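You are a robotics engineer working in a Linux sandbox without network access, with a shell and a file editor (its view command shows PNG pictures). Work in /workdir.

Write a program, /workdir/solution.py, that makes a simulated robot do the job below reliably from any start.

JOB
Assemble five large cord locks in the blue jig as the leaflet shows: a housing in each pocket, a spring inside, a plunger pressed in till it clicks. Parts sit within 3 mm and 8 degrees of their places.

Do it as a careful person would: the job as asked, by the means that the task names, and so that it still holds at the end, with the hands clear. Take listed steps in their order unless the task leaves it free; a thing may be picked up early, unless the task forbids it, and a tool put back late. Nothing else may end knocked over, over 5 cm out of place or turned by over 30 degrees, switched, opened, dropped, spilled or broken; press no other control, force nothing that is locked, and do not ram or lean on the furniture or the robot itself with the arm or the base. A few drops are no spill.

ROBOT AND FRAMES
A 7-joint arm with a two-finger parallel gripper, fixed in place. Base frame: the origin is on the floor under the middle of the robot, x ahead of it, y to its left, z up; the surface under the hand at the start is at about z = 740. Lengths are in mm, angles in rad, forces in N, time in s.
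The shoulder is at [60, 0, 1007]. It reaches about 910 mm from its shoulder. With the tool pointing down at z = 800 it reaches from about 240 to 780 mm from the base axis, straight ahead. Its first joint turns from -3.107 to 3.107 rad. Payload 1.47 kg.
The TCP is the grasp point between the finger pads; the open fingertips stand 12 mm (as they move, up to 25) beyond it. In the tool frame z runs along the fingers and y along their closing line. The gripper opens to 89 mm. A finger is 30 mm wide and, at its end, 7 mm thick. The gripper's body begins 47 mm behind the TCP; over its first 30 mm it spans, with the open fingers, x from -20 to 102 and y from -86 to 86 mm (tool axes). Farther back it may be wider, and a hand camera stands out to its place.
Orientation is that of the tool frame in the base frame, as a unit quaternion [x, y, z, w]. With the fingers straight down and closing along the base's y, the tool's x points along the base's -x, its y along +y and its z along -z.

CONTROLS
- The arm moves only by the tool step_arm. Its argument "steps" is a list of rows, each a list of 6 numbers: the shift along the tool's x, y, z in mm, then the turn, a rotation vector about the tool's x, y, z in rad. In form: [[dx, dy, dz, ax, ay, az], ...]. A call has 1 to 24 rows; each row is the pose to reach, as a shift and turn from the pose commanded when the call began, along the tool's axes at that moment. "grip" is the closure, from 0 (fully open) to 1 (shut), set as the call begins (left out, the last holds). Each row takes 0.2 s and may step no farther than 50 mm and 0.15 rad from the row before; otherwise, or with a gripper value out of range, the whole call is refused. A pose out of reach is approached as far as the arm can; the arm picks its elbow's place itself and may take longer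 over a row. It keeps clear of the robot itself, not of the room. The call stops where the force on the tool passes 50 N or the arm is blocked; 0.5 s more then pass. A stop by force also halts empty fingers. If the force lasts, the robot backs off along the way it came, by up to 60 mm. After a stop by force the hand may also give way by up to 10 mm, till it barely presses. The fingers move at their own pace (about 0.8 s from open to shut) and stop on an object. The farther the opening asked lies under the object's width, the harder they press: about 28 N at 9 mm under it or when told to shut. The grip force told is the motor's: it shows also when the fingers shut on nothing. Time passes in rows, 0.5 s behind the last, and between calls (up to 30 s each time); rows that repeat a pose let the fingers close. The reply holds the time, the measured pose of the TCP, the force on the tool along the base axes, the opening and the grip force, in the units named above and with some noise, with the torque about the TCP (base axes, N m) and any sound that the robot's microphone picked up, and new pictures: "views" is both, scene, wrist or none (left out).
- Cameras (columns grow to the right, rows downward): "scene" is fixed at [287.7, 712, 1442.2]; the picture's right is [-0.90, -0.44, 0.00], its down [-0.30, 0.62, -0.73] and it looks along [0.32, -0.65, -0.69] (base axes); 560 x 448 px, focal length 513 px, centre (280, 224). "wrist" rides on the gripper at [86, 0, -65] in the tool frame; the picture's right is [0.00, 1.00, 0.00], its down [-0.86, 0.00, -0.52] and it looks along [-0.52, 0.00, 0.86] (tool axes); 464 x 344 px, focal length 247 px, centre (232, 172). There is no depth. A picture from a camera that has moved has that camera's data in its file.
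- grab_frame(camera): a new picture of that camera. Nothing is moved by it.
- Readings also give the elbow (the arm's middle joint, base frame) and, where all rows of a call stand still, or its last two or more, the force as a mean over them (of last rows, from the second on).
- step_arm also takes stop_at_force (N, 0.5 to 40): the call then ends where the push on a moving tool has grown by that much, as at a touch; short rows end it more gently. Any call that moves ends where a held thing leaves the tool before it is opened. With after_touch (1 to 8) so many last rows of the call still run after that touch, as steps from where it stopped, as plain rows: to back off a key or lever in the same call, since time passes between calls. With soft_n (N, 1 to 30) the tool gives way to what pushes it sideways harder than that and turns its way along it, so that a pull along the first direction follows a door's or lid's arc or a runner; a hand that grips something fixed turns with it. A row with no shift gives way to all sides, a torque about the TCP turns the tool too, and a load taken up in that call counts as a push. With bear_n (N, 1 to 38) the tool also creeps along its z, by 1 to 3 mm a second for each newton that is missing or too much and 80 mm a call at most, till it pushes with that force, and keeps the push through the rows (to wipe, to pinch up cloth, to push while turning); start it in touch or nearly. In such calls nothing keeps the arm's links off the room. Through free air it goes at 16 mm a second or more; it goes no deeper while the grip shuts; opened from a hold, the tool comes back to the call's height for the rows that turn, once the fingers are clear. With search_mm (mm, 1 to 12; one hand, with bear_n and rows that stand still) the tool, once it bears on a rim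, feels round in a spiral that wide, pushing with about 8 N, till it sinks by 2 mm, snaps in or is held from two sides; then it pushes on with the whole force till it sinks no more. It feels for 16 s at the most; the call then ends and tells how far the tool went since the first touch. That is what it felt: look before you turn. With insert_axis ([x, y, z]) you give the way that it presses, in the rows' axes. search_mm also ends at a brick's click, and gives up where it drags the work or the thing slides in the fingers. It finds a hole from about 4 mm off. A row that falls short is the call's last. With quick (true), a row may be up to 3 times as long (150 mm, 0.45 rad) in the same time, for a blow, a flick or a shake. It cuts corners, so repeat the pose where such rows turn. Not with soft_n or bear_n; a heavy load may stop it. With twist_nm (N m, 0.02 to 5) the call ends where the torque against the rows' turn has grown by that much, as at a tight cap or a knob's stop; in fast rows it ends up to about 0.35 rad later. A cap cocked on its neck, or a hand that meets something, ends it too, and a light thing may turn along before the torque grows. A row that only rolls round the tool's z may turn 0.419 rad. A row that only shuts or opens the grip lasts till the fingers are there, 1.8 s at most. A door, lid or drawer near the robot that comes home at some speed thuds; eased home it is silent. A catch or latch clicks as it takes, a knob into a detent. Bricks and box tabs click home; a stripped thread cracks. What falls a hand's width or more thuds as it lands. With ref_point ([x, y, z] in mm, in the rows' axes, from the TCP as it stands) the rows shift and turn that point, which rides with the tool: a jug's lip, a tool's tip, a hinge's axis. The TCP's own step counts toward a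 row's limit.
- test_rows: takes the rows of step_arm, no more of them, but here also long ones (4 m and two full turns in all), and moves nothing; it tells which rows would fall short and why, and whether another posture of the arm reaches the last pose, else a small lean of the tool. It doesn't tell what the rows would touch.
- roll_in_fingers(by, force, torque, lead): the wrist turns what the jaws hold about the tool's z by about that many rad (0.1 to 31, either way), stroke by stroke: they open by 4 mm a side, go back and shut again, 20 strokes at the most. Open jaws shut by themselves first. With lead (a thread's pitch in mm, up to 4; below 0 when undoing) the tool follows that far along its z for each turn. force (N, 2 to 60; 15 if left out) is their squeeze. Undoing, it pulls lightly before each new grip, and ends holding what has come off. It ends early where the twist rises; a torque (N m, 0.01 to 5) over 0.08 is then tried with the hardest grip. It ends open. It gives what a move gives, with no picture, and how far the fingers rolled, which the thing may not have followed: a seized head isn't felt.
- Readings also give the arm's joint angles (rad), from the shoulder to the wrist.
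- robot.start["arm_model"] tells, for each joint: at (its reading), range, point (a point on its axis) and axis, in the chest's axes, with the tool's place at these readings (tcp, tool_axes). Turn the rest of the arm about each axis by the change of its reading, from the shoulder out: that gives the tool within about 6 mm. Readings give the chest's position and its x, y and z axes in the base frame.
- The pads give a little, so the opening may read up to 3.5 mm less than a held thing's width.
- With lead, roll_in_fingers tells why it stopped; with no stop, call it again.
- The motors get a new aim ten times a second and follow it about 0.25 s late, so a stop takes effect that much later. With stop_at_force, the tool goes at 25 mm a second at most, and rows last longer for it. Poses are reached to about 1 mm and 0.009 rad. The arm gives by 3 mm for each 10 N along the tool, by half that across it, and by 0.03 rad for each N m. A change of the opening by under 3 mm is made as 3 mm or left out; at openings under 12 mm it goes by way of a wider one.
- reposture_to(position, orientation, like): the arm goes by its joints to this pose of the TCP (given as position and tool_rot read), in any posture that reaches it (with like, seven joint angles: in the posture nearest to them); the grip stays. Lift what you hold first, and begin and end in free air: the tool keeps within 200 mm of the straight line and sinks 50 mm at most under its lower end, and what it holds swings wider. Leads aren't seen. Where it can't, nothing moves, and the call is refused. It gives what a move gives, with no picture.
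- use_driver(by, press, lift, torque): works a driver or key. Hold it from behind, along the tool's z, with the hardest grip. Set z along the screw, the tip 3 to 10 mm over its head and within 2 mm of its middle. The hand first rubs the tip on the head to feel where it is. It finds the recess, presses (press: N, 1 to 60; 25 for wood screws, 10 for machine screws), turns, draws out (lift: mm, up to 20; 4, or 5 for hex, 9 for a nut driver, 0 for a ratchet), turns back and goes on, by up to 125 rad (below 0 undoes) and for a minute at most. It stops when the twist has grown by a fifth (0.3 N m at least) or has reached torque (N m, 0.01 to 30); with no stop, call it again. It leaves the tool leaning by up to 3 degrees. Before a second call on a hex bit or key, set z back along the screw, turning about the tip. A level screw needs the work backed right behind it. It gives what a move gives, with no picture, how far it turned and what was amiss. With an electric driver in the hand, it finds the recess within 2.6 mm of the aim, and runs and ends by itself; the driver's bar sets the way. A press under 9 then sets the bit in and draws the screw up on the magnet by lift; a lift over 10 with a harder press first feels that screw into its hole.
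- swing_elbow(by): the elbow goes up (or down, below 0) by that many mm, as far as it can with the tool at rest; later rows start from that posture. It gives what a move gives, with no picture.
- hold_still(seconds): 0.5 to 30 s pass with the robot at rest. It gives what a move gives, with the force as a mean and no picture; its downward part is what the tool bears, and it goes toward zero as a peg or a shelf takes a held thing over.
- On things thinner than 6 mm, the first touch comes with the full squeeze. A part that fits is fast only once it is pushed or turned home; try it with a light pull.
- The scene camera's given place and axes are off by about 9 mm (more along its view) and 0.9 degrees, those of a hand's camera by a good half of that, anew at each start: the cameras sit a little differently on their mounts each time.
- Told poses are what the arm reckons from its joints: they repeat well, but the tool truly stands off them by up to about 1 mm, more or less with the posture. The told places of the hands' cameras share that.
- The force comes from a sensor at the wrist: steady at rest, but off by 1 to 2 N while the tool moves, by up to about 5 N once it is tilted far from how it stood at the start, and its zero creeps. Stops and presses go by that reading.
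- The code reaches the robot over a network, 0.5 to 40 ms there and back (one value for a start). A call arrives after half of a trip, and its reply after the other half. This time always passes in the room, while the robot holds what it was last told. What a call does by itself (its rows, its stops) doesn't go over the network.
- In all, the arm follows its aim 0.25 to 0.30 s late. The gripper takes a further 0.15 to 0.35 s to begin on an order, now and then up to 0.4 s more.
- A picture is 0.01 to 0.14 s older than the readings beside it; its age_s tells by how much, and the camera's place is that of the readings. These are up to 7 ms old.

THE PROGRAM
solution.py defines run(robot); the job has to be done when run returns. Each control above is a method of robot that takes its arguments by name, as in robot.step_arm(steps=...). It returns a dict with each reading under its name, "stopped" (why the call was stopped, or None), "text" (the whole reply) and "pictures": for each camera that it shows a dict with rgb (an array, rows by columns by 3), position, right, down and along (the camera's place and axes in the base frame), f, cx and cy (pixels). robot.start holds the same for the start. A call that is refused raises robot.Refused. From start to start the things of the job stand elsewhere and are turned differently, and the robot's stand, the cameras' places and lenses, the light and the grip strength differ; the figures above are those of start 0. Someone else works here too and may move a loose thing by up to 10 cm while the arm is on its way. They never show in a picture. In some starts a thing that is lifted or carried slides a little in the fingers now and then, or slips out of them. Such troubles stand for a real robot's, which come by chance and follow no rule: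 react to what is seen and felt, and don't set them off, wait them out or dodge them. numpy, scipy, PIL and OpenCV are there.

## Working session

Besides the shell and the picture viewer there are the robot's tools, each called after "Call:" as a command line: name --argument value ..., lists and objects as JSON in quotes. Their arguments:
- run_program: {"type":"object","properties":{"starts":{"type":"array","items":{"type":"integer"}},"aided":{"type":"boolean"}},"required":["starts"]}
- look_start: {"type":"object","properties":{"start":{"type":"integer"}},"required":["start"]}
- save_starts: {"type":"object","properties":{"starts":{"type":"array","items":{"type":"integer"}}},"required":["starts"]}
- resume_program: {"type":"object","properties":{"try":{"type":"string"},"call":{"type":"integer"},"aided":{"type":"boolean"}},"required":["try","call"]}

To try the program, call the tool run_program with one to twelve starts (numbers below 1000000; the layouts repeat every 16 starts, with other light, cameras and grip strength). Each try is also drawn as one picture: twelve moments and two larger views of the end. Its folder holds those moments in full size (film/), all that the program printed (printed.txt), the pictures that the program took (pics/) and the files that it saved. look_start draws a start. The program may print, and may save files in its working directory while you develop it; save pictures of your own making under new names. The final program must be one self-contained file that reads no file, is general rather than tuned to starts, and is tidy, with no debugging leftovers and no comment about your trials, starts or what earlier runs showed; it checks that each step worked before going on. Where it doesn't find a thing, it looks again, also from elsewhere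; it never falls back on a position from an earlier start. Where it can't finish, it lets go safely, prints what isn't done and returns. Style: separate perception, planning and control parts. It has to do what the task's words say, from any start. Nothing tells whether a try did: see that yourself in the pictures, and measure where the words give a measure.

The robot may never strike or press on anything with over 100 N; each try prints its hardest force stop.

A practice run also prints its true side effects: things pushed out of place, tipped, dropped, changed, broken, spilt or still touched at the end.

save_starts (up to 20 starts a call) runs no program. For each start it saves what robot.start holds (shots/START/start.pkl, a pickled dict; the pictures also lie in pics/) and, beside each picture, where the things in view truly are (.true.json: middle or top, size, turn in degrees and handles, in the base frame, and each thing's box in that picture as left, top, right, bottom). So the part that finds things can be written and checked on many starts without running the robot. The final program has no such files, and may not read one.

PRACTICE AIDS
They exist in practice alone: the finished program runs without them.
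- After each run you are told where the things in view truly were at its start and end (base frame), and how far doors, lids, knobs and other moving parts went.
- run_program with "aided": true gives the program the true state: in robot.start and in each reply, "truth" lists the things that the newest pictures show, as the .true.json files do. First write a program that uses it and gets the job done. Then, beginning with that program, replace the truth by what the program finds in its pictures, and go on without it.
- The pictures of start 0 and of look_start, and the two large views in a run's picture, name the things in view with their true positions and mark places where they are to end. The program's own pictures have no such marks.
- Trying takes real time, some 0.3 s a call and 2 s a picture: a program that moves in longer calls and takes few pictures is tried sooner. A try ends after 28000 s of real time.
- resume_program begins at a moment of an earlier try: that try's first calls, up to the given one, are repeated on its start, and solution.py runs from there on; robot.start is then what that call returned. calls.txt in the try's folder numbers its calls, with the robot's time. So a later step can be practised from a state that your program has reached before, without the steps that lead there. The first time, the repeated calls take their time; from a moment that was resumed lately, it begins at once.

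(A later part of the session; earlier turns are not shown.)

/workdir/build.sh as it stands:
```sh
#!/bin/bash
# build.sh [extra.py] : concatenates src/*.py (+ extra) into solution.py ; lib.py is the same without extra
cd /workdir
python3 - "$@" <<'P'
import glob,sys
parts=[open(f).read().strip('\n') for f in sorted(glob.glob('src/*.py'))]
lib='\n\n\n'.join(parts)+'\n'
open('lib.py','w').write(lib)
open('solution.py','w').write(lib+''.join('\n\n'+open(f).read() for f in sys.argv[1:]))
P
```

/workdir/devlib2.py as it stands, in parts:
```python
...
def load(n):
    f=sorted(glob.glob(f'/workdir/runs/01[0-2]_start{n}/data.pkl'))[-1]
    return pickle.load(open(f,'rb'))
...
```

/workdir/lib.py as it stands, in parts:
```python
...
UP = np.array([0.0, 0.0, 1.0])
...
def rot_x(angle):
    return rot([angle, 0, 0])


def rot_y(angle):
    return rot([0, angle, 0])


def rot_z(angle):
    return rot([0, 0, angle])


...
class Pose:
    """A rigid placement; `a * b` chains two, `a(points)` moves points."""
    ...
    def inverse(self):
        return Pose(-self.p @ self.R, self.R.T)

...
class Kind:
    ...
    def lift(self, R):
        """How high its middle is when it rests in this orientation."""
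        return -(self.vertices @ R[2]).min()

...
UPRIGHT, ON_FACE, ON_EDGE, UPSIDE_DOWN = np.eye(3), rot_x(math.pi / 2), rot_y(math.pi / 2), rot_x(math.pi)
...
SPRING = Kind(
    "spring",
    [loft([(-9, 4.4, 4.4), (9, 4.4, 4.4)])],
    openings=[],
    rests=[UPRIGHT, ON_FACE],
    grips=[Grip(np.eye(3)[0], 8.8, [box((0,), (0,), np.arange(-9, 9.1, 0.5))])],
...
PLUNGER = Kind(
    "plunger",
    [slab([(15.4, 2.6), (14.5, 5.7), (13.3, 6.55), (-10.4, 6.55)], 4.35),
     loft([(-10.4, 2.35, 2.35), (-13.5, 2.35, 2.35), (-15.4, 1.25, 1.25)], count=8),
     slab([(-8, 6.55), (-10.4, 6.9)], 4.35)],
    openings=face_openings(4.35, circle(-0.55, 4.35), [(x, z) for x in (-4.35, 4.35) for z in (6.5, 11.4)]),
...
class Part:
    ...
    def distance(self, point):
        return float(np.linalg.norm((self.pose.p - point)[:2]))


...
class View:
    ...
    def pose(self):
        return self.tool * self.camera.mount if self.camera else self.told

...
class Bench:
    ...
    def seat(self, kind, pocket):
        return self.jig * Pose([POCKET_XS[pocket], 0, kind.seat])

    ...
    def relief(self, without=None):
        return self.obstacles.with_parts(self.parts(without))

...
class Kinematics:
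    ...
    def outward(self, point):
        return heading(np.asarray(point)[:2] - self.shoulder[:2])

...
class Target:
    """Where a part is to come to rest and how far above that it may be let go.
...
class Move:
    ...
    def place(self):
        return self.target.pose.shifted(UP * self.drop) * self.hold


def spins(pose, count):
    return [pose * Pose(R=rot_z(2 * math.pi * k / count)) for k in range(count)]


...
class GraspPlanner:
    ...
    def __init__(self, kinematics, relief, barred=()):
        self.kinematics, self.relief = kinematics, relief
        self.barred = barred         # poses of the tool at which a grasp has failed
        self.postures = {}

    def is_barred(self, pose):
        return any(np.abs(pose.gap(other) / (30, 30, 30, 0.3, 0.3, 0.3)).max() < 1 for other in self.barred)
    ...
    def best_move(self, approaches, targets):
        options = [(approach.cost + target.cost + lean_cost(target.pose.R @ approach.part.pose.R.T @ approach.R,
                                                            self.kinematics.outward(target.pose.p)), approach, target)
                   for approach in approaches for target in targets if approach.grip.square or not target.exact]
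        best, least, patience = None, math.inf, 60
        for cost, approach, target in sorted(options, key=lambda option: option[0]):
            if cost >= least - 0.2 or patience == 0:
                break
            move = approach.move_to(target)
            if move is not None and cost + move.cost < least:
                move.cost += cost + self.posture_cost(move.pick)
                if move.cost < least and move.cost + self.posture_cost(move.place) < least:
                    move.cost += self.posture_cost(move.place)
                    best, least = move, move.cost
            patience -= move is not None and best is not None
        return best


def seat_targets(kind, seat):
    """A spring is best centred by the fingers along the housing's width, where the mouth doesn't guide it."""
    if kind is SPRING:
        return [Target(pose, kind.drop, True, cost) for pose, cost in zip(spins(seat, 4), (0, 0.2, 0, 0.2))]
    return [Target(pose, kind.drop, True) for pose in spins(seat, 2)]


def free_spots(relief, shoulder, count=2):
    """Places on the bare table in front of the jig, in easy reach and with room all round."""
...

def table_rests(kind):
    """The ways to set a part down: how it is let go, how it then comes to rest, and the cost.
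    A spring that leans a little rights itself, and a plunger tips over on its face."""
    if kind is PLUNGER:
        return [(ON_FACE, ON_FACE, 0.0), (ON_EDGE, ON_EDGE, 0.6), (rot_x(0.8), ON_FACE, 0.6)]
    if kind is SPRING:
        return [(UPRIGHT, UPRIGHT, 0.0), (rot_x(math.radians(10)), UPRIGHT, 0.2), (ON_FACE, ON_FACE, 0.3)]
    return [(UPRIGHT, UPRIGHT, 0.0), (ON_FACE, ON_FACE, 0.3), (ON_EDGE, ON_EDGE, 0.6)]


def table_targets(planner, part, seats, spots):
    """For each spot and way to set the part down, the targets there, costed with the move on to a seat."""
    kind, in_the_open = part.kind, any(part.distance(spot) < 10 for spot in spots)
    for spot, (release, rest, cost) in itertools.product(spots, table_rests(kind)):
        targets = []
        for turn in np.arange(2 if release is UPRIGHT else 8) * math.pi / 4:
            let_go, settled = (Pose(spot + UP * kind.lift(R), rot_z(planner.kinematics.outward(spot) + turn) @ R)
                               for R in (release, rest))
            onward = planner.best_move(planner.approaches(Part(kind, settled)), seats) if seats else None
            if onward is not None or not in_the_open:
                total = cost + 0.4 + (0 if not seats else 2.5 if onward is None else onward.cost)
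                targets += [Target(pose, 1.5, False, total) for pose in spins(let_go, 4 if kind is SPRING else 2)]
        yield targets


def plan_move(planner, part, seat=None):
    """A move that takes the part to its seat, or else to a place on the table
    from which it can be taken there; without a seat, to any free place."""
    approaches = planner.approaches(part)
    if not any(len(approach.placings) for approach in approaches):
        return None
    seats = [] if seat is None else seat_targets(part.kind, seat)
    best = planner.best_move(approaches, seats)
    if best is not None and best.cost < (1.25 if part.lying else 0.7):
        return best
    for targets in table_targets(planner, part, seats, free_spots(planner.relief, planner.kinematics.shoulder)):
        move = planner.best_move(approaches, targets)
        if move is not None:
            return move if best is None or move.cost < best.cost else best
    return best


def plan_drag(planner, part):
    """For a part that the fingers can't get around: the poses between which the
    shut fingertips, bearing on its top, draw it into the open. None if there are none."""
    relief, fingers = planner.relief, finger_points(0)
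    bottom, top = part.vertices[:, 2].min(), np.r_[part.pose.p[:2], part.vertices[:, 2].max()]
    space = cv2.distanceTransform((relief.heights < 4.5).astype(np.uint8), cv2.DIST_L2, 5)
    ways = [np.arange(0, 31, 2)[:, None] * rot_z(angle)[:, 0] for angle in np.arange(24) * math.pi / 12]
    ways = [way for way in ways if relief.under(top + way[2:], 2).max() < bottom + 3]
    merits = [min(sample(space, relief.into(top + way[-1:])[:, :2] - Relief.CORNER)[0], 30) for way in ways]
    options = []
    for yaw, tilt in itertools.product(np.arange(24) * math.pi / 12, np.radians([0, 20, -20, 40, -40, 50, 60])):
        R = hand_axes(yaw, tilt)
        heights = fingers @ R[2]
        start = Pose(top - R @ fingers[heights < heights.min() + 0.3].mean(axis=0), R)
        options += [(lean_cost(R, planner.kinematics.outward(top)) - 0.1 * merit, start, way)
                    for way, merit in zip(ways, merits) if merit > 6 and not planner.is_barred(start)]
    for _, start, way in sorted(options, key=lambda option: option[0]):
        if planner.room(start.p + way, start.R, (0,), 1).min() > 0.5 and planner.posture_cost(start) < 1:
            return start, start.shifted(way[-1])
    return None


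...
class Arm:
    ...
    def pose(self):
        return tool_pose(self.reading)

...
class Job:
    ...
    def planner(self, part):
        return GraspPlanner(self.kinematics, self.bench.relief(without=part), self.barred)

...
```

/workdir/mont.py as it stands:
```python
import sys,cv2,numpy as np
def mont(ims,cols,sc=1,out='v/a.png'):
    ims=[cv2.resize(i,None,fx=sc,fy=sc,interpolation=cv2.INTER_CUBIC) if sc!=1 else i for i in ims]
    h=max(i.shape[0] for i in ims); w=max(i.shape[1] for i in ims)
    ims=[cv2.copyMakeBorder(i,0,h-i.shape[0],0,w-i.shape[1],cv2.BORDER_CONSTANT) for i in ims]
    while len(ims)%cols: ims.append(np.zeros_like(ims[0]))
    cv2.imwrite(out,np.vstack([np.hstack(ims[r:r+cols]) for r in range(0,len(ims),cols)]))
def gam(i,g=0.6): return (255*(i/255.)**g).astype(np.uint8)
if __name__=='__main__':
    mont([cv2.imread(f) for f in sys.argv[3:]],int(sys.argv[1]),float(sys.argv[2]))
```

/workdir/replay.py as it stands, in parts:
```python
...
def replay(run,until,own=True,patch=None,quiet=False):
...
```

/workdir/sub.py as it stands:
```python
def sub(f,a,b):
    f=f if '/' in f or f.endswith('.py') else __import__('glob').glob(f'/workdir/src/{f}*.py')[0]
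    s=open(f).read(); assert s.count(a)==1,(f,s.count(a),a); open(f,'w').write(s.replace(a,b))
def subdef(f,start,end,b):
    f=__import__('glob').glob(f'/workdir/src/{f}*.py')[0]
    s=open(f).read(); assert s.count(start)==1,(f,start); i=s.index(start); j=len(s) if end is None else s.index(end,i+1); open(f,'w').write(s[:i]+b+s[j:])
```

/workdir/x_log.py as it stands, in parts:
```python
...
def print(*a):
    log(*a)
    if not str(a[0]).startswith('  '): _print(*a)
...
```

```bash
cd /workdir && cat t_plan.py devlib2.py t_tumble.py; grep -v "   push\|   truth\|confirm\|  seat\|grip \|lower (\|press touch" runs/020_start9/log.txt | cut -c1-260 | head -60
```

```text
from devlib2 import *
from t_find import restname
import sys
def desc(P,k):
    t=math.degrees(math.asin(P.R[2,0])); y=math.degrees(wrap(heading(np.cross(UP,P.R[:,1]))-k.outward(P.p)))
    return f'tilt{t:4.0f} yaw{y:5.0f}'
def show(m,k,seat):
    if m is None: return 'NONE'
    direct=seat is not None and np.linalg.norm(m.target.pose.p-seat.p)<1
    tip=m.hold([0,0,24])
    return f"{'direct' if direct else 'STAGE '+restname(Part(m.part.kind,m.target.pose))} {'sq' if m.grip.square else 'SKEW'}{m.grip.width} gap{(m.opening-m.grip.width)/2:.1f} {desc(m.pick,k)} -> {desc(m.place,k)} tip{tip.round(0)} drop{m.drop:.1f} cost{m.cost:.2f}"
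if __name__=='__main__':
  for n in map(int,sys.argv[1:]):
    D,V,cam,k,jig=cached(n); g=jig_relief(jig); S=V['survey']+V['jig'][:7]; bars=add_bars(g,S)
    P=[true_part(t,jig.p[2]-740-(0.6 if t.get('tilt',0)>60 and 'plunger' in t['name'] else 0)) for t in D['things']]
    ob=other_things(g,S,P,*leaflet_foot(jig,S)); print('layout',n)
    inv=jig.inverse(); injig=lambda p: np.abs(inv(p.pose.p)[:2]/(115,15)).max()<1
    seated=[]
    def step(cands,seat):
        for p in cands:
            t0=time.time(); m=plan_move(GraspPlanner(k,ob.with_parts([q for q in P if q is not p]+seated)),p,seat)
            print(' ',p.kind.name[0],inv(p.pose.p).round().astype(int),f'r{p.distance(k.shoulder):.0f}',show(m,k,seat),f'{time.time()-t0:.0f}s',flush=True)
            if m is not None:
                P.remove(p)
                if seat is None or np.linalg.norm(m.target.pose.p-seat.p)>1: P.insert(0,Part(p.kind,m.target.pose)); return 'staged'
                seated.append(Part(p.kind,seat)); return 'done'
    for p in [p for p in P if injig(p)]: step([p],None)
    for kind in KINDS:
        for x in POCKET_XS:
            for _ in range(4):
                if step([p for p in P if p.kind is kind],jig*Pose([x,0,kind.seat]))!='staged': break
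from lib import *
import pickle,time,glob
np.set_printoptions(suppress=True,linewidth=200,precision=2)
def old_reading(l):
    return dict(position=l['p'],tool_rot=Rotation.from_matrix(l['R']).as_quat(),opening=l['opening'],pictures={'wrist':l['pic']},truth=l.get('truth'),tag=l['tag'])
def load(n):
    f=sorted(glob.glob(f'/workdir/runs/01[0-2]_start{n}/data.pkl'))[-1]
    return pickle.load(open(f,'rb'))
def setup(n):
    D=load(n); s=D['start']; cam=Camera(s); k=Kinematics(s)
    V={t:[View(l,cam) for l in D['log'] if l['tag']==t] for t in ('jig','finger','survey','close')}
    for t in V:
        for v,l in zip(V[t],[l for l in D['log'] if l['tag']==t]): v.log=l
    jig,a=calibrate(V['jig'],spot_jig(View(s),k.shoulder),cam)
    return D,V,cam,k,jig
TKINDS={'large housing':HOUSING,'large spring':SPRING,'large plunger':PLUNGER}
def true_part(t,dz=0.6):
    k=TKINDS[t['name']]; y=math.radians(t['yaw']); tilt=t.get('tilt',0)
    if tilt>60: R=rot_z(y)@ON_FACE
    else: R=rot_z(y)
    return Part(k,Pose(np.array(t['centre'])+(0,0,dz),R))
def cached(n):
    import os
    D=load(n); s=D['start']; cam=Camera(s); k=Kinematics(s)
    V={t:[] for t in ('jig','finger','survey','close')}
    for l in D['log']:
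        v=View(l,cam); v.log=l; V[l['tag']].append(v)
    f=f'/workdir/v/cal{n}.pkl'
    if not os.path.exists(f):
        jig,a=calibrate(V['jig'],spot_jig(View(s),k.shoulder),cam); pickle.dump((jig.p,jig.R,cam.mount.p,cam.mount.R),open(f,'wb'))
    a=pickle.load(open(f,'rb')); cam.mount=Pose(*a[2:])
    for v in V['jig']: v.__dict__.pop('unmasked',None)
    return D,V,cam,k,Pose(*a[:2])
def others(D):
    o={}
    for l in [D['start']]+D['log']:
        for t in l.get('truth') or []:
            if not t['name'].startswith('large '): o[(t['name'],tuple(t['centre']))]=t
    return list(o.values())
def crop(im,uv,h=20,sc=4):
    im=cv2.copyMakeBorder(im,h,h,h,h,cv2.BORDER_CONSTANT); x,y=np.round(uv).astype(int)
    x=np.clip(x,0,im.shape[1]-2*h); y=np.clip(y,0,im.shape[0]-2*h)
    return cv2.resize(im[y:y+2*h,x:x+2*h],None,fx=sc,fy=sc,interpolation=cv2.INTER_CUBIC)
def u8(a,s=255): 
    a=np.clip(a*s,0,255).astype(np.uint8); return a[:,:,::-1].copy() if a.ndim==3 else cv2.cvtColor(a,cv2.COLOR_GRAY2BGR)
class Cam:
    def __init__(s,m): s.mount=Pose(*m)
def kview(r): return View(r,Cam(r['mount']))
def kept(run):
    K=pickle.load(open(run+'/kept.pkl','rb')); return K[0] if isinstance(K,tuple) else K
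def tape(run): return pickle.load(open(run+'/kept.pkl','rb'))[1]
def tape_views(run,t0=0,t1=1e9):
    K,T=pickle.load(open(run+'/kept.pkl','rb')); cam=Cam(K[0]['mount']); out=[]
    for m,k,a in T[1:]:
        if not isinstance(a,str) and 'wrist' in (a.get('pictures') or {}) and t0<=a['time_s']<=t1:
            v=View(a,cam); v.log=a; v.t=a['time_s']; out.append(v)
    return out,Pose(*K[0]['jig'])
def show_at(V,P,h=28,sc=4,maps=(),n=12):
    from mont import gam
    ims=[]
    for v in V:
        uv=v.project(np.array(P,float))
        if 5<uv[0]<v.size[0]-5 and 5<uv[1]<v.size[1]-5 and sample(v.unmasked,uv[None])[0]>0.5:
            im=crop(gam(v.rgb[:,:,::-1].copy(),0.7),uv,h,sc); cv2.putText(im,f'{v.t:.0f} {v.scale(np.array(P,float)):.1f}',(3,12),0,0.45,(0,255,255))
            ims.append((v.scale(np.array(P,float)),v.t,np.vstack([im]+[crop(u8(getattr(v,m)),uv,h,sc) for m in maps])))
    return [i[2] for i in sorted(sorted(ims,key=lambda i:-i[0])[:n],key=lambda i:i[1])]
from devlib2 import *
from mont import gam
import sys
CASES=[('020_start99',191,200,(640,80),HOUSING,(1,1,0,0,0)),('020_start99',200,206,(640,80),HOUSING,(1,1,0,0,0)),('020_start99',496,506,(640,80),HOUSING,(1,1,0,0,0)),
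('020_start101',183,193,(640,130),HOUSING,(1,1,0,0,0)),('020_start101',212,219,(640,130),HOUSING,(1,1,0,0,0)),('020_start101',292,309,(640,130),HOUSING,(1,1,0,0,0)),('020_start101',408,417,(645,130),HOUSING,(1,1,0,0,0)),
('020_start9',5,62,(645,-331),PLUNGER,(0,)*5),('020_start9',90,96,(645,-331),PLUNGER,(0,)*5),('020_start9',192,211,(645,-331),PLUNGER,(0,)*5),('020_start106',121,129,(530,-426),HOUSING,(1,0,0,0,0))]
rows=[]
for rn,t0,t1,xy,kind,counts in CASES:
    V,J=tape_views('runs/'+rn,t0,t1); g=jig_relief(J)
    known=[Part(k,J*Pose([x,0,k.seat])) for x,c in zip(POCKET_XS,counts) for k in KINDS[:c]]
    T=[t for v in V for t in v.log['truth'] if t['name']=='large '+kind.name and np.linalg.norm(np.array(t['centre'])[:2]-xy)<15][-1]
    F=Finder(V,g,known); place=np.r_[np.array(T['centre'][:2])+(3,-2),765]; cl=F.best_clues(place)
    d=lambda p:f"{p.kind.name[0]} {p.score:.2f} {(p.pose.p-T['centre']).round(1)} tilt{math.degrees(math.acos(p.pose.R[2,2])):.0f} {np.round(p.detail,2)}"
    old=F.identify([HOUSING,PLUNGER],place); print(rn,t0,len(cl),'true',T['centre'],T['tilt'],'\n   old',d(old))
    t=time.time(); G=sorted([x for k in (HOUSING,PLUNGER) for x in F.tumbles(k,place,cl[:4])],key=lambda p:-p.score); t1_=time.time()-t
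    G=[x for x in G if x.score>0.7*G[0].score]
    fits=[F.refine(F.refine(x,cl,LOOSE,(5,4,3)),cl,LOOSE,(3,2)) for x in G]; fits+=[F.refine(max(fits,key=lambda p:p.score).end_for_end(),cl,LOOSE)]
    best=max(fits,key=lambda p:p.score); print('   new',d(best),[round(f.score,2) for f in fits],f'{t1_:.1f} {time.time()-t:.1f}s',flush=True)
    ims=[]
    for c in (cl+cl+cl)[:3]:
        v=c.view; uv=np.round(v.project(np.array(T['centre'],float))); im=crop(gam(v.rgb[:,:,::-1].copy(),0.7),uv,40,3)
        for p,col in ((old,(0,0,255)),(best,(0,255,0))):
            for q in v.project(outline_points(v,[p.pose(x) for x in p.kind.pieces],2)[0]): cv2.circle(im,tuple(np.round((q-uv+40.5)*3).astype(int)),1,col,-1)
        ims.append(im)
    rows.append(np.hstack(ims))
rows.append(rows[0]*0)
cv2.imwrite('v/a.png',np.vstack([np.hstack(rows[i:i+2]) for i in range(0,len(rows)-1,2)]))
    25 jig [579.59,-396.03,740.86] 0.96 [88.27,1.29,-65.88]
    60 stock ((p 1.05) (h 1.02) (p 1.02) (p 1.01) (h 0.97) (h 0.96) (h 0.96) (h 0.92) (p 0.90) (s 0.77) (s 0.71) (s 0.66) (s 0.60) (s 0.59) (p 0.42))
    95 plunger 0 [642.37,-330.97,762.74] 0.51 STAGE sq8.7 gap5.0 t-35 y126 -> t61 y-94 tip[7.0,-0.0,11.0] drop0.8 cost3.48
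   112 Pocket 1, housing: the fingers closed to 0.0 mm; looking again.
   122 near ((housing [574.87,-300.74,758.88] 0.99) (spring [610.46,-430.62,749.85] 0.75) (plunger [642.08,-334.37,751.24] 0.42))
   127 housing 0 [574.95,-300.7,758.89] 0.82 SEAT sq17.9 gap5.0 t-0 y-15 -> t0 y74 tip[-0.0,0.0,-1.0] drop0.0 cost0.05
   191 Pocket 1, housing: it doesn't go in; looking again.
   200 near ((housing [501.5,-319.22,758.8] 1.03) (plunger [504.29,-248.09,745.16] 1.03) (plunger [546.12,-218.4,745.17] 1.02) (housing [576.24,-300.82,758.78] 1.01) (housing [507.03,-392.61,758.79] 0.96) (plunger [646.75,-332.18,753.02] 0.62))
   212 housing 0 [501.39,-319.33,758.81] 0.91 SEAT sq17.9 gap5.0 t0 y79 -> t0 y74 tip[0.0,0.0,-1.0] drop0.0 cost0.10
   277 Pocket 1, housing: it doesn't go in; looking again.
   286 near ((housing [501.57,-319.73,758.86] 1.03) (plunger [504.18,-248.24,745.21] 1.02) (plunger [545.9,-218.61,745.21] 1.02) (housing [576.06,-301.02,758.81] 1.01) (housing [506.99,-392.86,758.84] 1.00))
   296 housing 0 [507.34,-392.75,758.86] 0.82 SEAT sq17.9 gap5.0 t-0 y-80 -> t-0 y74 tip[0.0,0.0,-1.0] drop0.0 cost0.10
   365 Pocket 1, housing: it doesn't go in; looking again.
   375 near ((housing [501.42,-319.35,758.82] 1.01) (housing [506.81,-391.67,758.86] 1.00) (housing [575.87,-300.76,758.83] 0.95) (spring [608.9,-429.81,749.86] 0.67) (spring [582.65,-440.15,749.86] 0.53))
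   388 housing 0 [502.75,-543.45,758.73] 0.78 SEAT sq17.9 gap5.0 t-0 y-56 -> t-0 y74 tip[0.0,0.0,-1.0] drop0.0 cost0.06
   466 Pocket 1, housing: it doesn't go in; looking again.
   477 near ((housing [502.71,-543.94,758.9] 1.02) (plunger [439.86,-612.1,745.21] 0.96) (plunger [562.38,-647.0,745.16] 0.87) (spring [432.72,-533.02,749.85] 0.59) (spring [543.25,-573.47,761.84] 0.57))
   489 housing 0 [523.61,-673.17,758.76] 0.86 SEAT sq17.9 gap5.0 t40 y39 -> t40 y75 tip[-6.0,0.0,6.0] drop3.3 cost0.81
   558 Pocket 1, housing: it doesn't go in; looking again.
   568 near ((housing [522.89,-673.66,758.88] 1.00) (plunger [439.87,-612.62,745.22] 0.95) (plunger [562.49,-647.57,745.16] 0.87) (spring [543.19,-574.08,761.85] 0.70))
   584 plunger 0 [647.85,-331.83,752.24] 0.44 NONE
   592 housing 0 [576.45,-300.95,758.84] 0.79 SEAT sq17.9 gap5.0 t30 y-15 -> t30 y75 tip[0.0,-0.0,4.0] drop2.9 cost0.53
   656 Pocket 1, housing: it doesn't go in; looking again.
   663 near ((plunger [546.14,-218.38,745.08] 1.04) (housing [501.67,-319.54,758.82] 1.03) (plunger [504.35,-248.05,745.12] 1.03) (housing [575.32,-298.94,758.76] 0.99) (housing [506.96,-391.74,758.83] 0.91) (plunger [647.37,-332.48,752.33] 0.63))
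   680 plunger 0 [646.95,-331.88,752.44] 0.38 NONE
   686 housing 0 [501.58,-319.73,758.83] 0.87 SEAT sq17.9 gap5.0 t-0 y-101 -> t-0 y74 tip[0.0,-0.0,-1.0] drop0.0 cost0.17
   750 Pocket 1, housing: it doesn't go in; looking again.
   759 near ((plunger [504.19,-248.15,745.22] 1.03) (housing [501.26,-319.41,758.88] 1.03) (plunger [545.95,-218.53,745.23] 1.02) (housing [575.11,-299.02,758.87] 1.01) (housing [506.87,-391.85,758.83] 1.00) (plunger [504.38,-256.94,751.19] 0.55))
   775 plunger 0 [647.28,-331.82,751.28] 0.37 NONE
   781 housing 0 [506.94,-391.86,758.84] 0.79 SEAT sq17.9 gap5.0 t-0 y100 -> t0 y74 tip[0.0,-0.0,-1.0] drop0.0 cost0.17
   838 Pocket 1, housing: it doesn't go in; looking again.
   847 near ((housing [506.92,-391.83,758.89] 1.01) (housing [501.33,-319.23,758.84] 1.00) (housing [575.15,-298.89,758.87] 0.95) (spring [609.11,-430.49,749.86] 0.66) (spring [582.65,-439.84,749.86] 0.60))
   863 plunger 0 [647.26,-331.69,751.28] 0.42 NONE
   868 housing 0 [502.99,-543.98,758.91] 0.78 SEAT sq17.9 gap5.0 t20 y-57 -> t20 y75 tip[0.0,0.0,4.0] drop0.0 cost0.30
   934 Pocket 1, housing: it doesn't go in; looking again.
   944 near ((housing [503.64,-544.1,758.83] 1.01) (plunger [440.12,-611.9,745.08] 0.98) (plunger [562.44,-646.55,745.18] 0.68) (spring [543.36,-573.33,761.84] 0.54) (spring [432.99,-532.55,749.86] 0.52) (spring [583.0,-440.78,749.84] 0.47))
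   957 plunger 0 [647.33,-331.56,751.3] 0.36 NONE
   964 housing 0 [523.27,-673.71,758.89] 0.86 SEAT sq28.2 gap5.0 t55 y-52 -> t55 y-16 tip[0.0,10.0,9.0] drop2.8 cost3.07
  1042 Pocket 1, housing: it doesn't go in; looking again.
  1051 near ((housing [523.61,-673.18,758.86] 1.00) (housing [503.65,-544.53,758.85] 0.95) (plunger [440.11,-612.49,745.21] 0.93) (plunger [562.63,-647.33,745.19] 0.84) (spring [543.39,-573.54,761.86] 0.68))
  1063 plunger 0 [647.51,-331.7,751.29] 0.37 NONE
  1072 spring 0 [543.45,-574.14,761.86] 0.62 STAGE sq8.8 gap5.0 t20 y35 -> t20 y-45 tip[-0.0,-4.0,-0.0] drop0.0 cost0.72
  1103 plunger 0 [647.42,-331.51,751.39] 0.34 NONE
  1111 plunger 0 [563.03,-647.12,745.19] 0.79 STAGE sq13.7 gap5.0 t30 y-16 -> t30 y91 tip[-0.0,6.0,4.0] drop0.0 cost1.10
  1126 stop stopped in row 2: the held thing left the tool; the commanded pose is now the measured one [0.5,-0.5,0.3,-0.0,-0.0,0.0]
  1126 Pocket 1, housing: it slipped out of the fingers; looking again.
  1134 near ((plunger [440.13,-612.42,745.14] 1.03) (housing [503.57,-544.56,758.82] 1.00) (housing [523.64,-673.29,758.74] 0.99) (plunger [569.78,-669.42,745.1] 0.81))
  1150 plunger 0 [647.39,-331.48,751.3] 0.36 NONE
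  1157 plunger 0 [569.72,-669.26,745.11] 0.74 NONE
  1200 stock ((p [546.0,-218.0,745.0] 1.07) (p [504.0,-248.0,745.0] 1.05) (h [501.0,-319.0,759.0] 1.04) (h [504.0,-544.0,759.0] 1.04) (h [507.0,-392.0,759.0] 1.02) (h [524.0,-673.0,759.0] 1.01) (p [440.0,-612.0,745.0] 0.99) (h [575.0,-299.0,759.0] 0.91) (p [57
  1238 plunger 0 [647.36,-331.61,751.38] 0.37 NONE
  1245 housing 0 [361.72,-688.33,758.84] 0.35 NONE
  1250 plunger 0 [569.76,-669.49,745.26] 0.73 NONE
  1255 housing 0 [575.29,-298.75,758.67] 0.82 SEAT sq17.9 gap5.0 t-0 y-15 -> t0 y74 tip[-0.0,0.0,-1.0] drop0.0 cost0.05
  1325 Pocket 1, housing: it doesn't go in; looking again.
  1335 near ((plunger [546.09,-218.25,745.2] 1.04) (plunger [504.25,-247.9,745.19] 1.04) (housing [501.2,-319.0,758.83] 1.03) (housing [575.62,-298.52,758.8] 1.01) (housing [506.78,-391.61,758.83] 0.95) (plunger [646.95,-332.57,753.31] 0.63))
  1352 plunger 0 [646.71,-332.49,753.35] 0.40 NONE
  1352 drag plunger [646.71,-332.49,753.35] None
  1360 plunger 0 [570.08,-669.39,745.26] 0.77 NONE
  1363 housing 0 [501.15,-319.33,758.84] 0.90 SEAT sq17.9 gap5.0 t-0 y79 -> t0 y74 tip[0.0,0.0,-1.0] drop0.0 cost0.10
```

```bash
cd /workdir && cat t_a.py && python3 t_a.py runs/020_start9 60 113 643 -331 762 && python3 - <<'P'
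import json,glob
for n in (9,14):
    f=glob.glob(f'shots/{n}/pics/*scene.true.json')[0]
    for t in json.load(open(f))['things'] if isinstance(json.load(open(f)),dict) else json.load(open(f)):
        if t['name'].startswith('large') or 'jig' in t['name']: print(n,{k:v for k,v in t.items() if k not in('box',)})
P
```

```text
from devlib2 import *
import sys
run,t0,t1=sys.argv[1],float(sys.argv[2]),float(sys.argv[3]); P=[float(v) for v in sys.argv[4:7]]
V,J=tape_views('runs/'+run,t0,t1)
ims=show_at(V,P,h=int(sys.argv[7]) if len(sys.argv)>7 else 40,sc=3,n=18)
while len(ims)%6: ims.append(ims[0]*0)
cv2.imwrite('v/a.png',np.vstack([np.hstack(ims[i:i+6]) for i in range(0,len(ims),6)]))
for v in V:
    T=[t for t in v.log.get('truth') or [] if t['name'].startswith('large') and np.linalg.norm(np.array(t['centre'])[:2]-P[:2])<20]
    s=[(t['name'][6],t['centre'],t['tilt'],t['yaw']) for t in T]
    if T and s!=globals().get('last'): print(round(v.t),s); last=sTraceback (most recent call last):
  File "/workdir/t_a.py", line 4, in <module>
    V,J=tape_views('runs/'+run,t0,t1)
        ~~~~~~~~~~^^^^^^^^^^^^^^^^^^^
  File "/workdir/devlib2.py", line 53, in tape_views
    K,T=pickle.load(open(run+'/kept.pkl','rb')); cam=Cam(K[0]['mount']); out=[]
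                    ~~~~^^^^^^^^^^^^^^^^^^^^^^
FileNotFoundError: [Errno 2] No such file or directory: 'runs/runs/020_start9/kept.pkl'
```

View /workdir/v/a.png

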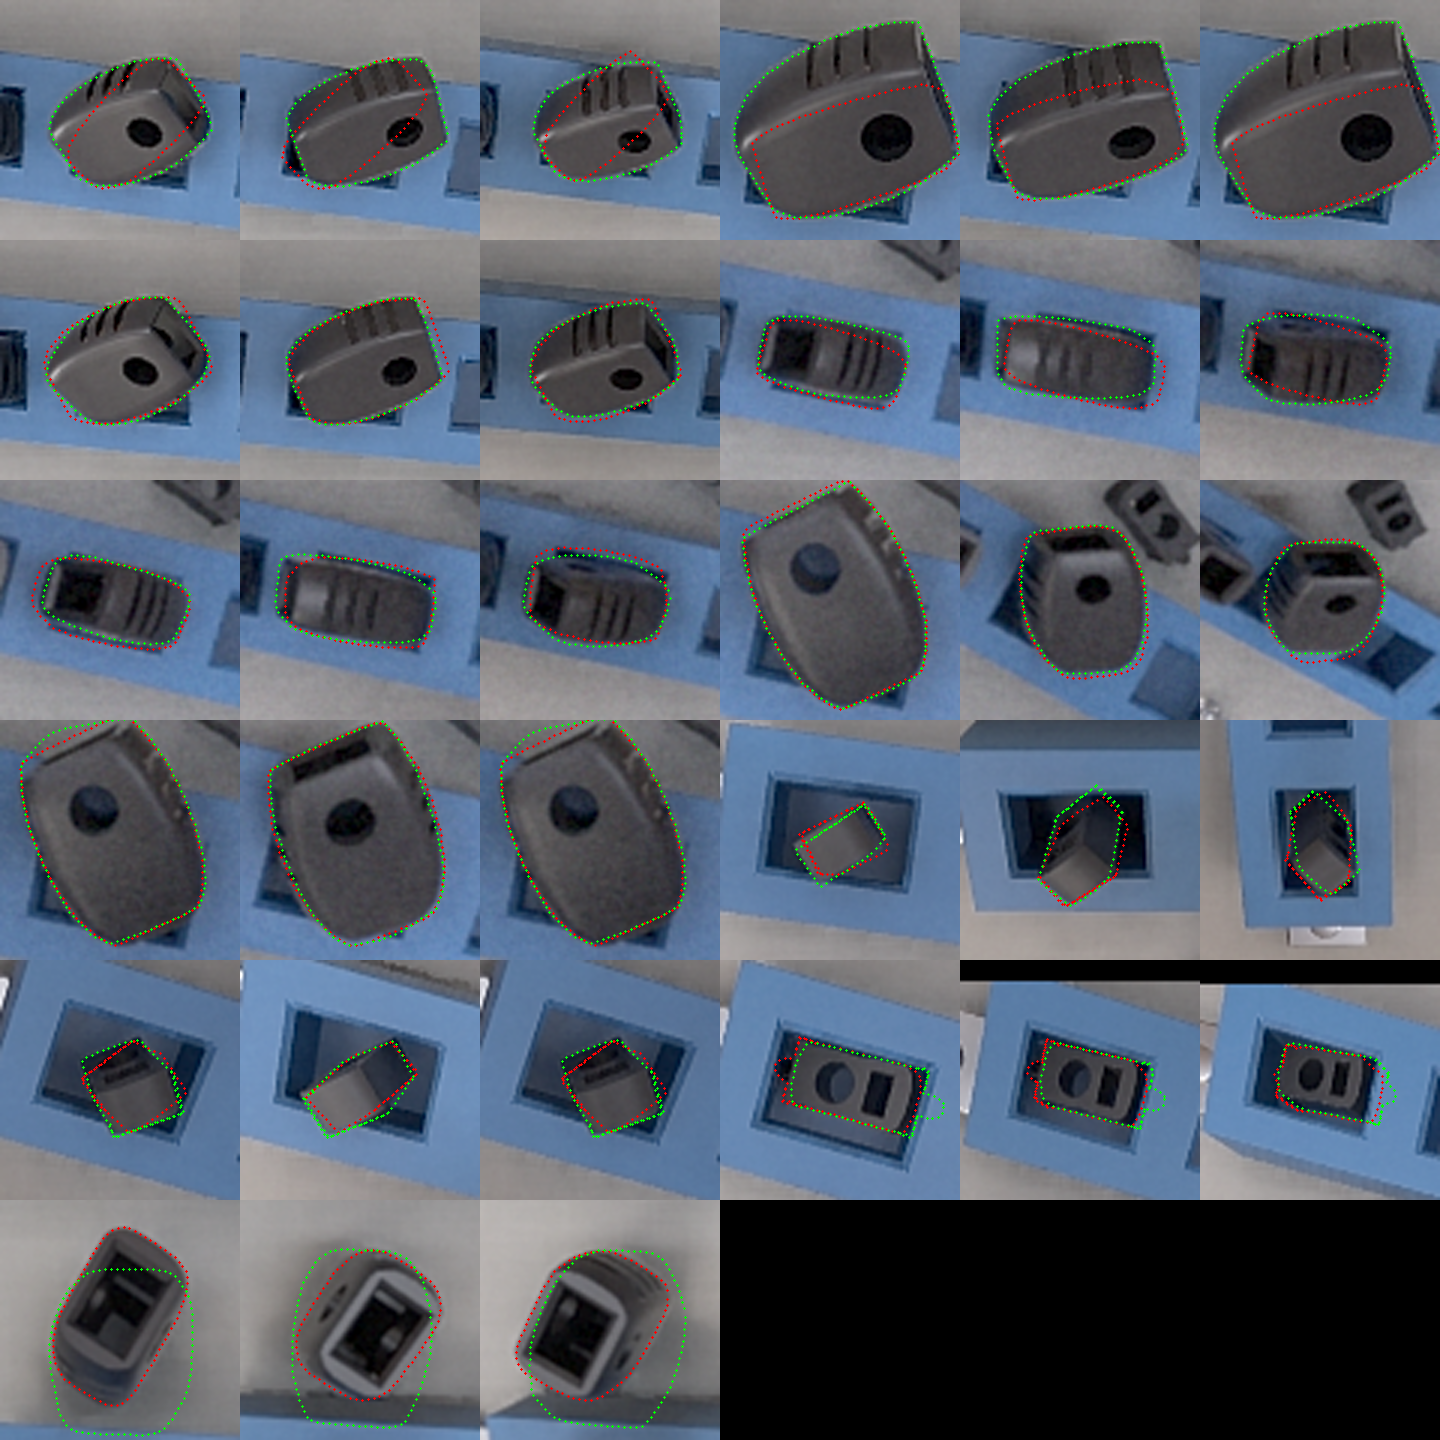

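```bash
cd /workdir && cat sub.py && python3 - <<'P'
from sub import *
subdef('32','def table_rests(kind):','def plan_drag','''def table_rests(kind):
    """The ways to set a part down: how it is let go, how it then comes to rest, and the cost.
    A spring that leans a little rights itself, and a plunger that leans tips over."""
    if kind is PLUNGER:
        return [(ON_FACE, ON_FACE, 0.0), (rot_x(0.8), ON_FACE, 0.4), (rot_x(math.pi - 0.8), ON_FACE, 0.4),
                (ON_EDGE, ON_EDGE, 0.6), (rot_y(0.8), ON_EDGE, 0.8)]
    if kind is SPRING:
        return [(UPRIGHT, UPRIGHT, 0.0), (rot_x(math.radians(10)), UPRIGHT, 0.2), (ON_FACE, ON_FACE, 0.3)]
    return [(UPRIGHT, UPRIGHT, 0.0), (ON_FACE, ON_FACE, 0.3), (ON_EDGE, ON_EDGE, 0.6)]


def table_targets(planner, part, seats, spot):
    """For each way to set the part down at the spot, the targets, costed with the move on to a seat."""
    kind = part.kind
    for release, rest, cost in table_rests(kind):
        targets = []
        for turn in np.arange(2 if release is UPRIGHT else 8) * math.pi / 4:
            let_go, settled = (Pose(spot + UP * kind.lift(R), rot_z(planner.kinematics.outward(spot) + turn) @ R)
                               for R in (release, rest))
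            onward = planner.onward_cost(Part(kind, settled), seats) if seats else 0.0
            if onward < math.inf or part.distance(spot) > 10:
                total = cost + 0.4 + min(onward, 2.5)
                targets += [Target(pose, 1.5, False, total) for pose in spins(let_go, 4 if kind is SPRING else 2)]
        yield targets


def plan_move(planner, part, seat=None):
    """A move that takes the part to its seat, or else to a place on the table
    from which it can be taken there; without a seat, to any free place."""
    approaches = planner.approaches(part)
    if not any(len(approach.placings) for approach in approaches):
        return None
    seats = [] if seat is None else seat_targets(part.kind, seat)
    moves = [planner.best_move(approaches, seats)]
    if moves[0] is not None and moves[0].cost < (1.25 if part.lying else 0.7):
        return moves[0]
    spots = free_spots(planner.relief, planner.kinematics.shoulder)
    for spot in [spot for spot in spots if part.distance(spot) < 10] or spots:
        for targets in table_targets(planner, part, seats, spot):
            moves.append(planner.best_move(approaches, targets))
            if moves[-1] is not None and moves[-1].cost - moves[-1].target.cost < 0.7:
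                break
        if any(moves[1:]):
            break
    return min(filter(None, moves), key=lambda move: move.cost, default=None)


''')
sub('32','''        self.postures = {}

''','''        self.postures, self.onward = {}, {}

''')
sub('32','''            patience -= move is not None and best is not None
        return best
''','''            patience -= move is not None and best is not None
        return best

    def onward_cost(self, part, seats):
        """What it would cost to take the part to a seat, if it lay there."""
        key = tuple(np.round(np.r_[part.pose.p, part.pose.R.ravel()], 2))
        if key not in self.onward:
            move = self.best_move(self.approaches(part), seats)
            self.onward[key] = math.inf if move is None else move.cost
        return self.onward[key]
''')
P
./build.sh x_log.py && (python3 t_plan.py 9 | head -12) & (sleep 1; cd /workdir; python3 t_plan.py 14 | head -12); wait
```

```text
def sub(f,a,b):
    f=f if '/' in f or f.endswith('.py') else __import__('glob').glob(f'/workdir/src/{f}*.py')[0]
    s=open(f).read(); assert s.count(a)==1,(f,s.count(a),a); open(f,'w').write(s.replace(a,b))
def subdef(f,start,end,b):
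    f=__import__('glob').glob(f'/workdir/src/{f}*.py')[0]
    s=open(f).read(); assert s.count(start)==1,(f,start); i=s.index(start); j=len(s) if end is None else s.index(end,i+1); open(f,'w').write(s[:i]+b+s[j:])
layout 14
  p [-1  0 21] r556 STAGE on its face sq13.7 gap5.0 tilt  20 yaw   40 -> tilt -26 yaw    0 tip[ 0. -0.  9.] drop0.0 cost1.14 1s
  h [-196  181   18] r711 direct sq17.9 gap5.0 tilt  20 yaw   -4 -> tilt  20 yaw  -83 tip[0. 0. 5.] drop0.0 cost0.31 0s
  h [-101 -108   18] r428 direct sq17.9 gap5.0 tilt   0 yaw  -32 -> tilt   0 yaw  -77 tip[ 0.  0. -1.] drop0.0 cost0.05 0s
  h [154  78  18] r689 direct sq17.9 gap5.0 tilt   0 yaw   63 -> tilt   0 yaw  -72 tip[ 0.  0. -1.] drop0.0 cost0.07 0s
  h [-199  -72   18] r459 direct sq17.9 gap5.0 tilt   0 yaw   47 -> tilt   0 yaw  -68 tip[ 0.  0. -1.] drop0.0 cost0.05 0s
  h [-152    8   18] r538 direct sq17.9 gap5.0 tilt   0 yaw   33 -> tilt   0 yaw  -64 tip[ 0.  0. -1.] drop0.0 cost0.03 0s
  s [  20 -176    9] r402 direct sq8.8 gap5.0 tilt   0 yaw   -2 -> tilt   0 yaw    8 tip[0. 0. 1.] drop24.0 cost0.10 0s
  s [212  49   9] r694 direct sq8.8 gap5.0 tilt   0 yaw    3 -> tilt   0 yaw   13 tip[0. 0. 1.] drop24.0 cost0.10 0s
  s [ 133 -105    9] r522 direct sq8.8 gap5.0 tilt   0 yaw    5 -> tilt   0 yaw   18 tip[0. 0. 1.] drop24.0 cost0.10 0s
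  s [-113  140    9] r672 direct sq8.8 gap5.0 tilt   0 yaw  -40 -> tilt   0 yaw   22 tip[-0.  4.  1.] drop24.0 cost0.15 0s
  s [-147   70   21] r600 direct sq8.8 gap5.0 tilt   0 yaw    2 -> tilt   0 yaw   26 tip[0. 0. 1.] drop24.0 cost0.10 0s
layout 9
  p [-92  -2  22] r670 STAGE on its face sq13.7 gap5.0 tilt  20 yaw   24 -> tilt -26 yaw    0 tip[-0.  0.  9.] drop0.0 cost1.10 2s
  h [ 49 -54  18] r595 direct sq17.9 gap5.0 tilt   0 yaw  -80 -> tilt   0 yaw   74 tip[ 0.  0. -1.] drop0.0 cost0.10 0s
  h [-64 -71  18] r596 direct sq17.9 gap5.0 tilt   0 yaw  -15 -> tilt   0 yaw   78 tip[ 0.  0. -1.] drop0.0 cost0.06 0s
  h [   0 -109   18] r545 direct sq17.9 gap5.0 tilt   0 yaw   79 -> tilt   0 yaw   82 tip[ 0.  0. -1.] drop0.0 cost0.12 0s
  h [158  50  18] r701 direct sq17.9 gap5.0 tilt   0 yaw  -56 -> tilt   0 yaw   86 tip[ 0.  0. -1.] drop0.0 cost0.09 0s
  h [235 157  18] r817 direct sq17.9 gap5.0 tilt  40 yaw   39 -> tilt  40 yaw   91 tip[6. 0. 6.] drop3.4 cost0.83 1s
  s [-126  180    9] r854 direct sq8.8 gap5.0 tilt  45 yaw    1 -> tilt  45 yaw  -16 tip[  0. -10.  12.] drop24.0 cost1.01 1s
  s [ 2 47  9] r699 direct sq8.8 gap5.0 tilt   0 yaw   -7 -> tilt   0 yaw  -12 tip[ 0. -2.  1.] drop24.0 cost0.12 0s
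  s [200  -7   9] r650 direct sq8.8 gap5.0 tilt   0 yaw   -5 -> tilt   0 yaw   -8 tip[0. 0. 1.] drop24.0 cost0.10 0s
  s [151 101  21] r751 direct sq8.8 gap5.0 tilt  20 yaw    5 -> tilt  20 yaw   -4 tip[ -0. -12.   6.] drop24.0 cost0.40 1s
  s [29 33  9] r683 direct sq8.8 gap5.0 tilt   0 yaw   -5 -> tilt   0 yaw    0 tip[ 0. -6.  1.] drop24.0 cost0.16 0sTraceback (most recent call last):
  File "/workdir/t_plan.py", line 31, in <module>
    if step([p for p in P if p.kind is kind],jig*Pose([x,0,kind.seat]))!='staged': break
       ~~~~^^^^^^^^^^^^^^^^^^^^^^^^^^^^^^^^^^^^^^^^^^^^^^^^^^^^^^^^^^^^
  File "/workdir/t_plan.py", line 22, in step
    print(' ',p.kind.name[0],inv(p.pose.p).round().astype(int),f'r{p.distance(k.shoulder):.0f}',show(m,k,seat),f'{time.time()-t0:.0f}s',flush=True)
    ~~~~~^^^^^^^^^^^^^^^^^^^^^^^^^^^^^^^^^^^^^^^^^^^^^^^^^^^^^^^^^^^^^^^^^^^^^^^^^^^^^^^^^^^^^^^^^^^^^^^^^^^^^^^^^^^^^^^^^^^^^^^^^^^^^^^^^^^^^^^^^^
BrokenPipeError: [Errno 32] Broken pipe
Exception ignored on flushing sys.stdout:
BrokenPipeError: [Errno 32] Broken pipe
Traceback (most recent call last):
  File "/workdir/t_plan.py", line 31, in <module>
    if step([p for p in P if p.kind is kind],jig*Pose([x,0,kind.seat]))!='staged': break
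       ~~~~^^^^^^^^^^^^^^^^^^^^^^^^^^^^^^^^^^^^^^^^^^^^^^^^^^^^^^^^^^^^
  File "/workdir/t_plan.py", line 22, in step
    print(' ',p.kind.name[0],inv(p.pose.p).round().astype(int),f'r{p.distance(k.shoulder):.0f}',show(m,k,seat),f'{time.time()-t0:.0f}s',flush=True)
    ~~~~~^^^^^^^^^^^^^^^^^^^^^^^^^^^^^^^^^^^^^^^^^^^^^^^^^^^^^^^^^^^^^^^^^^^^^^^^^^^^^^^^^^^^^^^^^^^^^^^^^^^^^^^^^^^^^^^^^^^^^^^^^^^^^^^^^^^^^^^^^^
BrokenPipeError: [Errno 32] Broken pipe
Exception ignored on flushing sys.stdout:
BrokenPipeError: [Errno 32] Broken pipe
```

```bash
cd /workdir && cat > t_r9.py <<'P'
from replay import *
import sys
def patch(G):
    old=G['plan_move']
    def pm(planner,part,seat=None):
        J=planner.relief.frame; print('part',part.kind.name,J.inverse()(part.pose.p).round(1),'\n',(J.R.T@part.pose.R).round(2),part.score)
        return old(planner,part,seat)
    G['plan_move']=pm
job,G=replay(sys.argv[1],float(sys.argv[2]),own=False,patch=patch)
P
(python3 t_r9.py runs/020_start9 97 | cut -c1-250) & (python3 t_r9.py runs/018_start14 100 | cut -c1-250 > /tmp/o14); wait; cat /tmp/o14; python3 t_a.py 020_start9 60 113 643 -331 762
```

```text
    25 jig [579.59,-396.03,740.86] 0.96 [88.27,1.29,-65.88]
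    60 stock ((p 1.05) (h 1.02) (p 1.02) (p 1.01) (h 0.97) (h 0.96) (h 0.96) (h 0.92) (p 0.90) (s 0.77) (s 0.71) (s 0.66) (s 0.60) (s 0.59) (p 0.42))
    93    confirm plunger [-2.17,-2.39,0.25,-0.04,-0.17,-0.0] 0.69 (0.76 0.60 0.91 0.01)
    95    confirm plunger [1.54,0.0,0.23,-0.08,-2.98,0.21] 0.51 (0.62 0.60 0.83 0.02)
part plunger [-90.4  -1.6  21.9] 
 [[-0.6   0.79 -0.06]
 [-0.79 -0.61 -0.09]
 [-0.11 -0.01  0.99]] 0.5061986812949181
    95 plunger 0 [642.37,-330.97,762.74] 0.51 STAGE sq13.7 gap5.0 t20 y37 -> t-26 y0 tip[0.0,-0.0,9.0] drop0.0 cost1.23
    22 jig [590.04,-169.99,741.03] 0.95 [88.46,-1.45,-61.72]
    54 stock ((h 1.01) (p 1.00) (p 0.97) (h 0.95) (h 0.92) (h 0.91) (p 0.90) (p 0.84) (s 0.79) (s 0.78) (s 0.78) (h 0.77) (s 0.74) (s 0.74) (p 0.61))
    87    confirm plunger [0.52,0.29,0.0,0.0,-0.0,0.05] 0.58 (0.71 0.60 0.87 0.12)
    89    confirm plunger [-0.47,-0.25,-0.02,0.0,0.0,-0.03] 0.61 (0.70 0.60 0.90 0.06)
part plunger [-0.8  0.1 21.3] 
 [[-0.92  0.4   0.  ]
 [-0.4  -0.92 -0.  ]
 [ 0.   -0.    1.  ]] 0.612631399622187
    89 plunger 0 [590.11,-169.17,762.35] 0.61 STAGE sq13.7 gap5.0 t20 y42 -> t-26 y0 tip[0.0,-0.0,10.0] drop0.0 cost1.14
drift at 45 97.8
    98 stop None [-15.9,14.54,2.12,-0.35,-0.89,1.46]
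    98 again [-0.28,0.87,-0.3,1.23,0.52,1.54,0.49] [15.9,-14.54,-2.12]
    98 stop None [-15.6,14.74,2.02,-0.35,-0.89,1.46]
    98 again [-0.28,0.87,-0.3,1.23,0.52,1.54,0.49] [15.6,-14.74,-2.02]
   100 stop None [0.6,1.1,63.6,0.0,-0.0,0.04]
   100 again [-0.28,0.85,-0.31,1.25,0.54,1.52,0.51] [15.0,-15.84,-2.42]
93 [('p', [643.0, -330.0, 762.0], 8, -96.0)]
```

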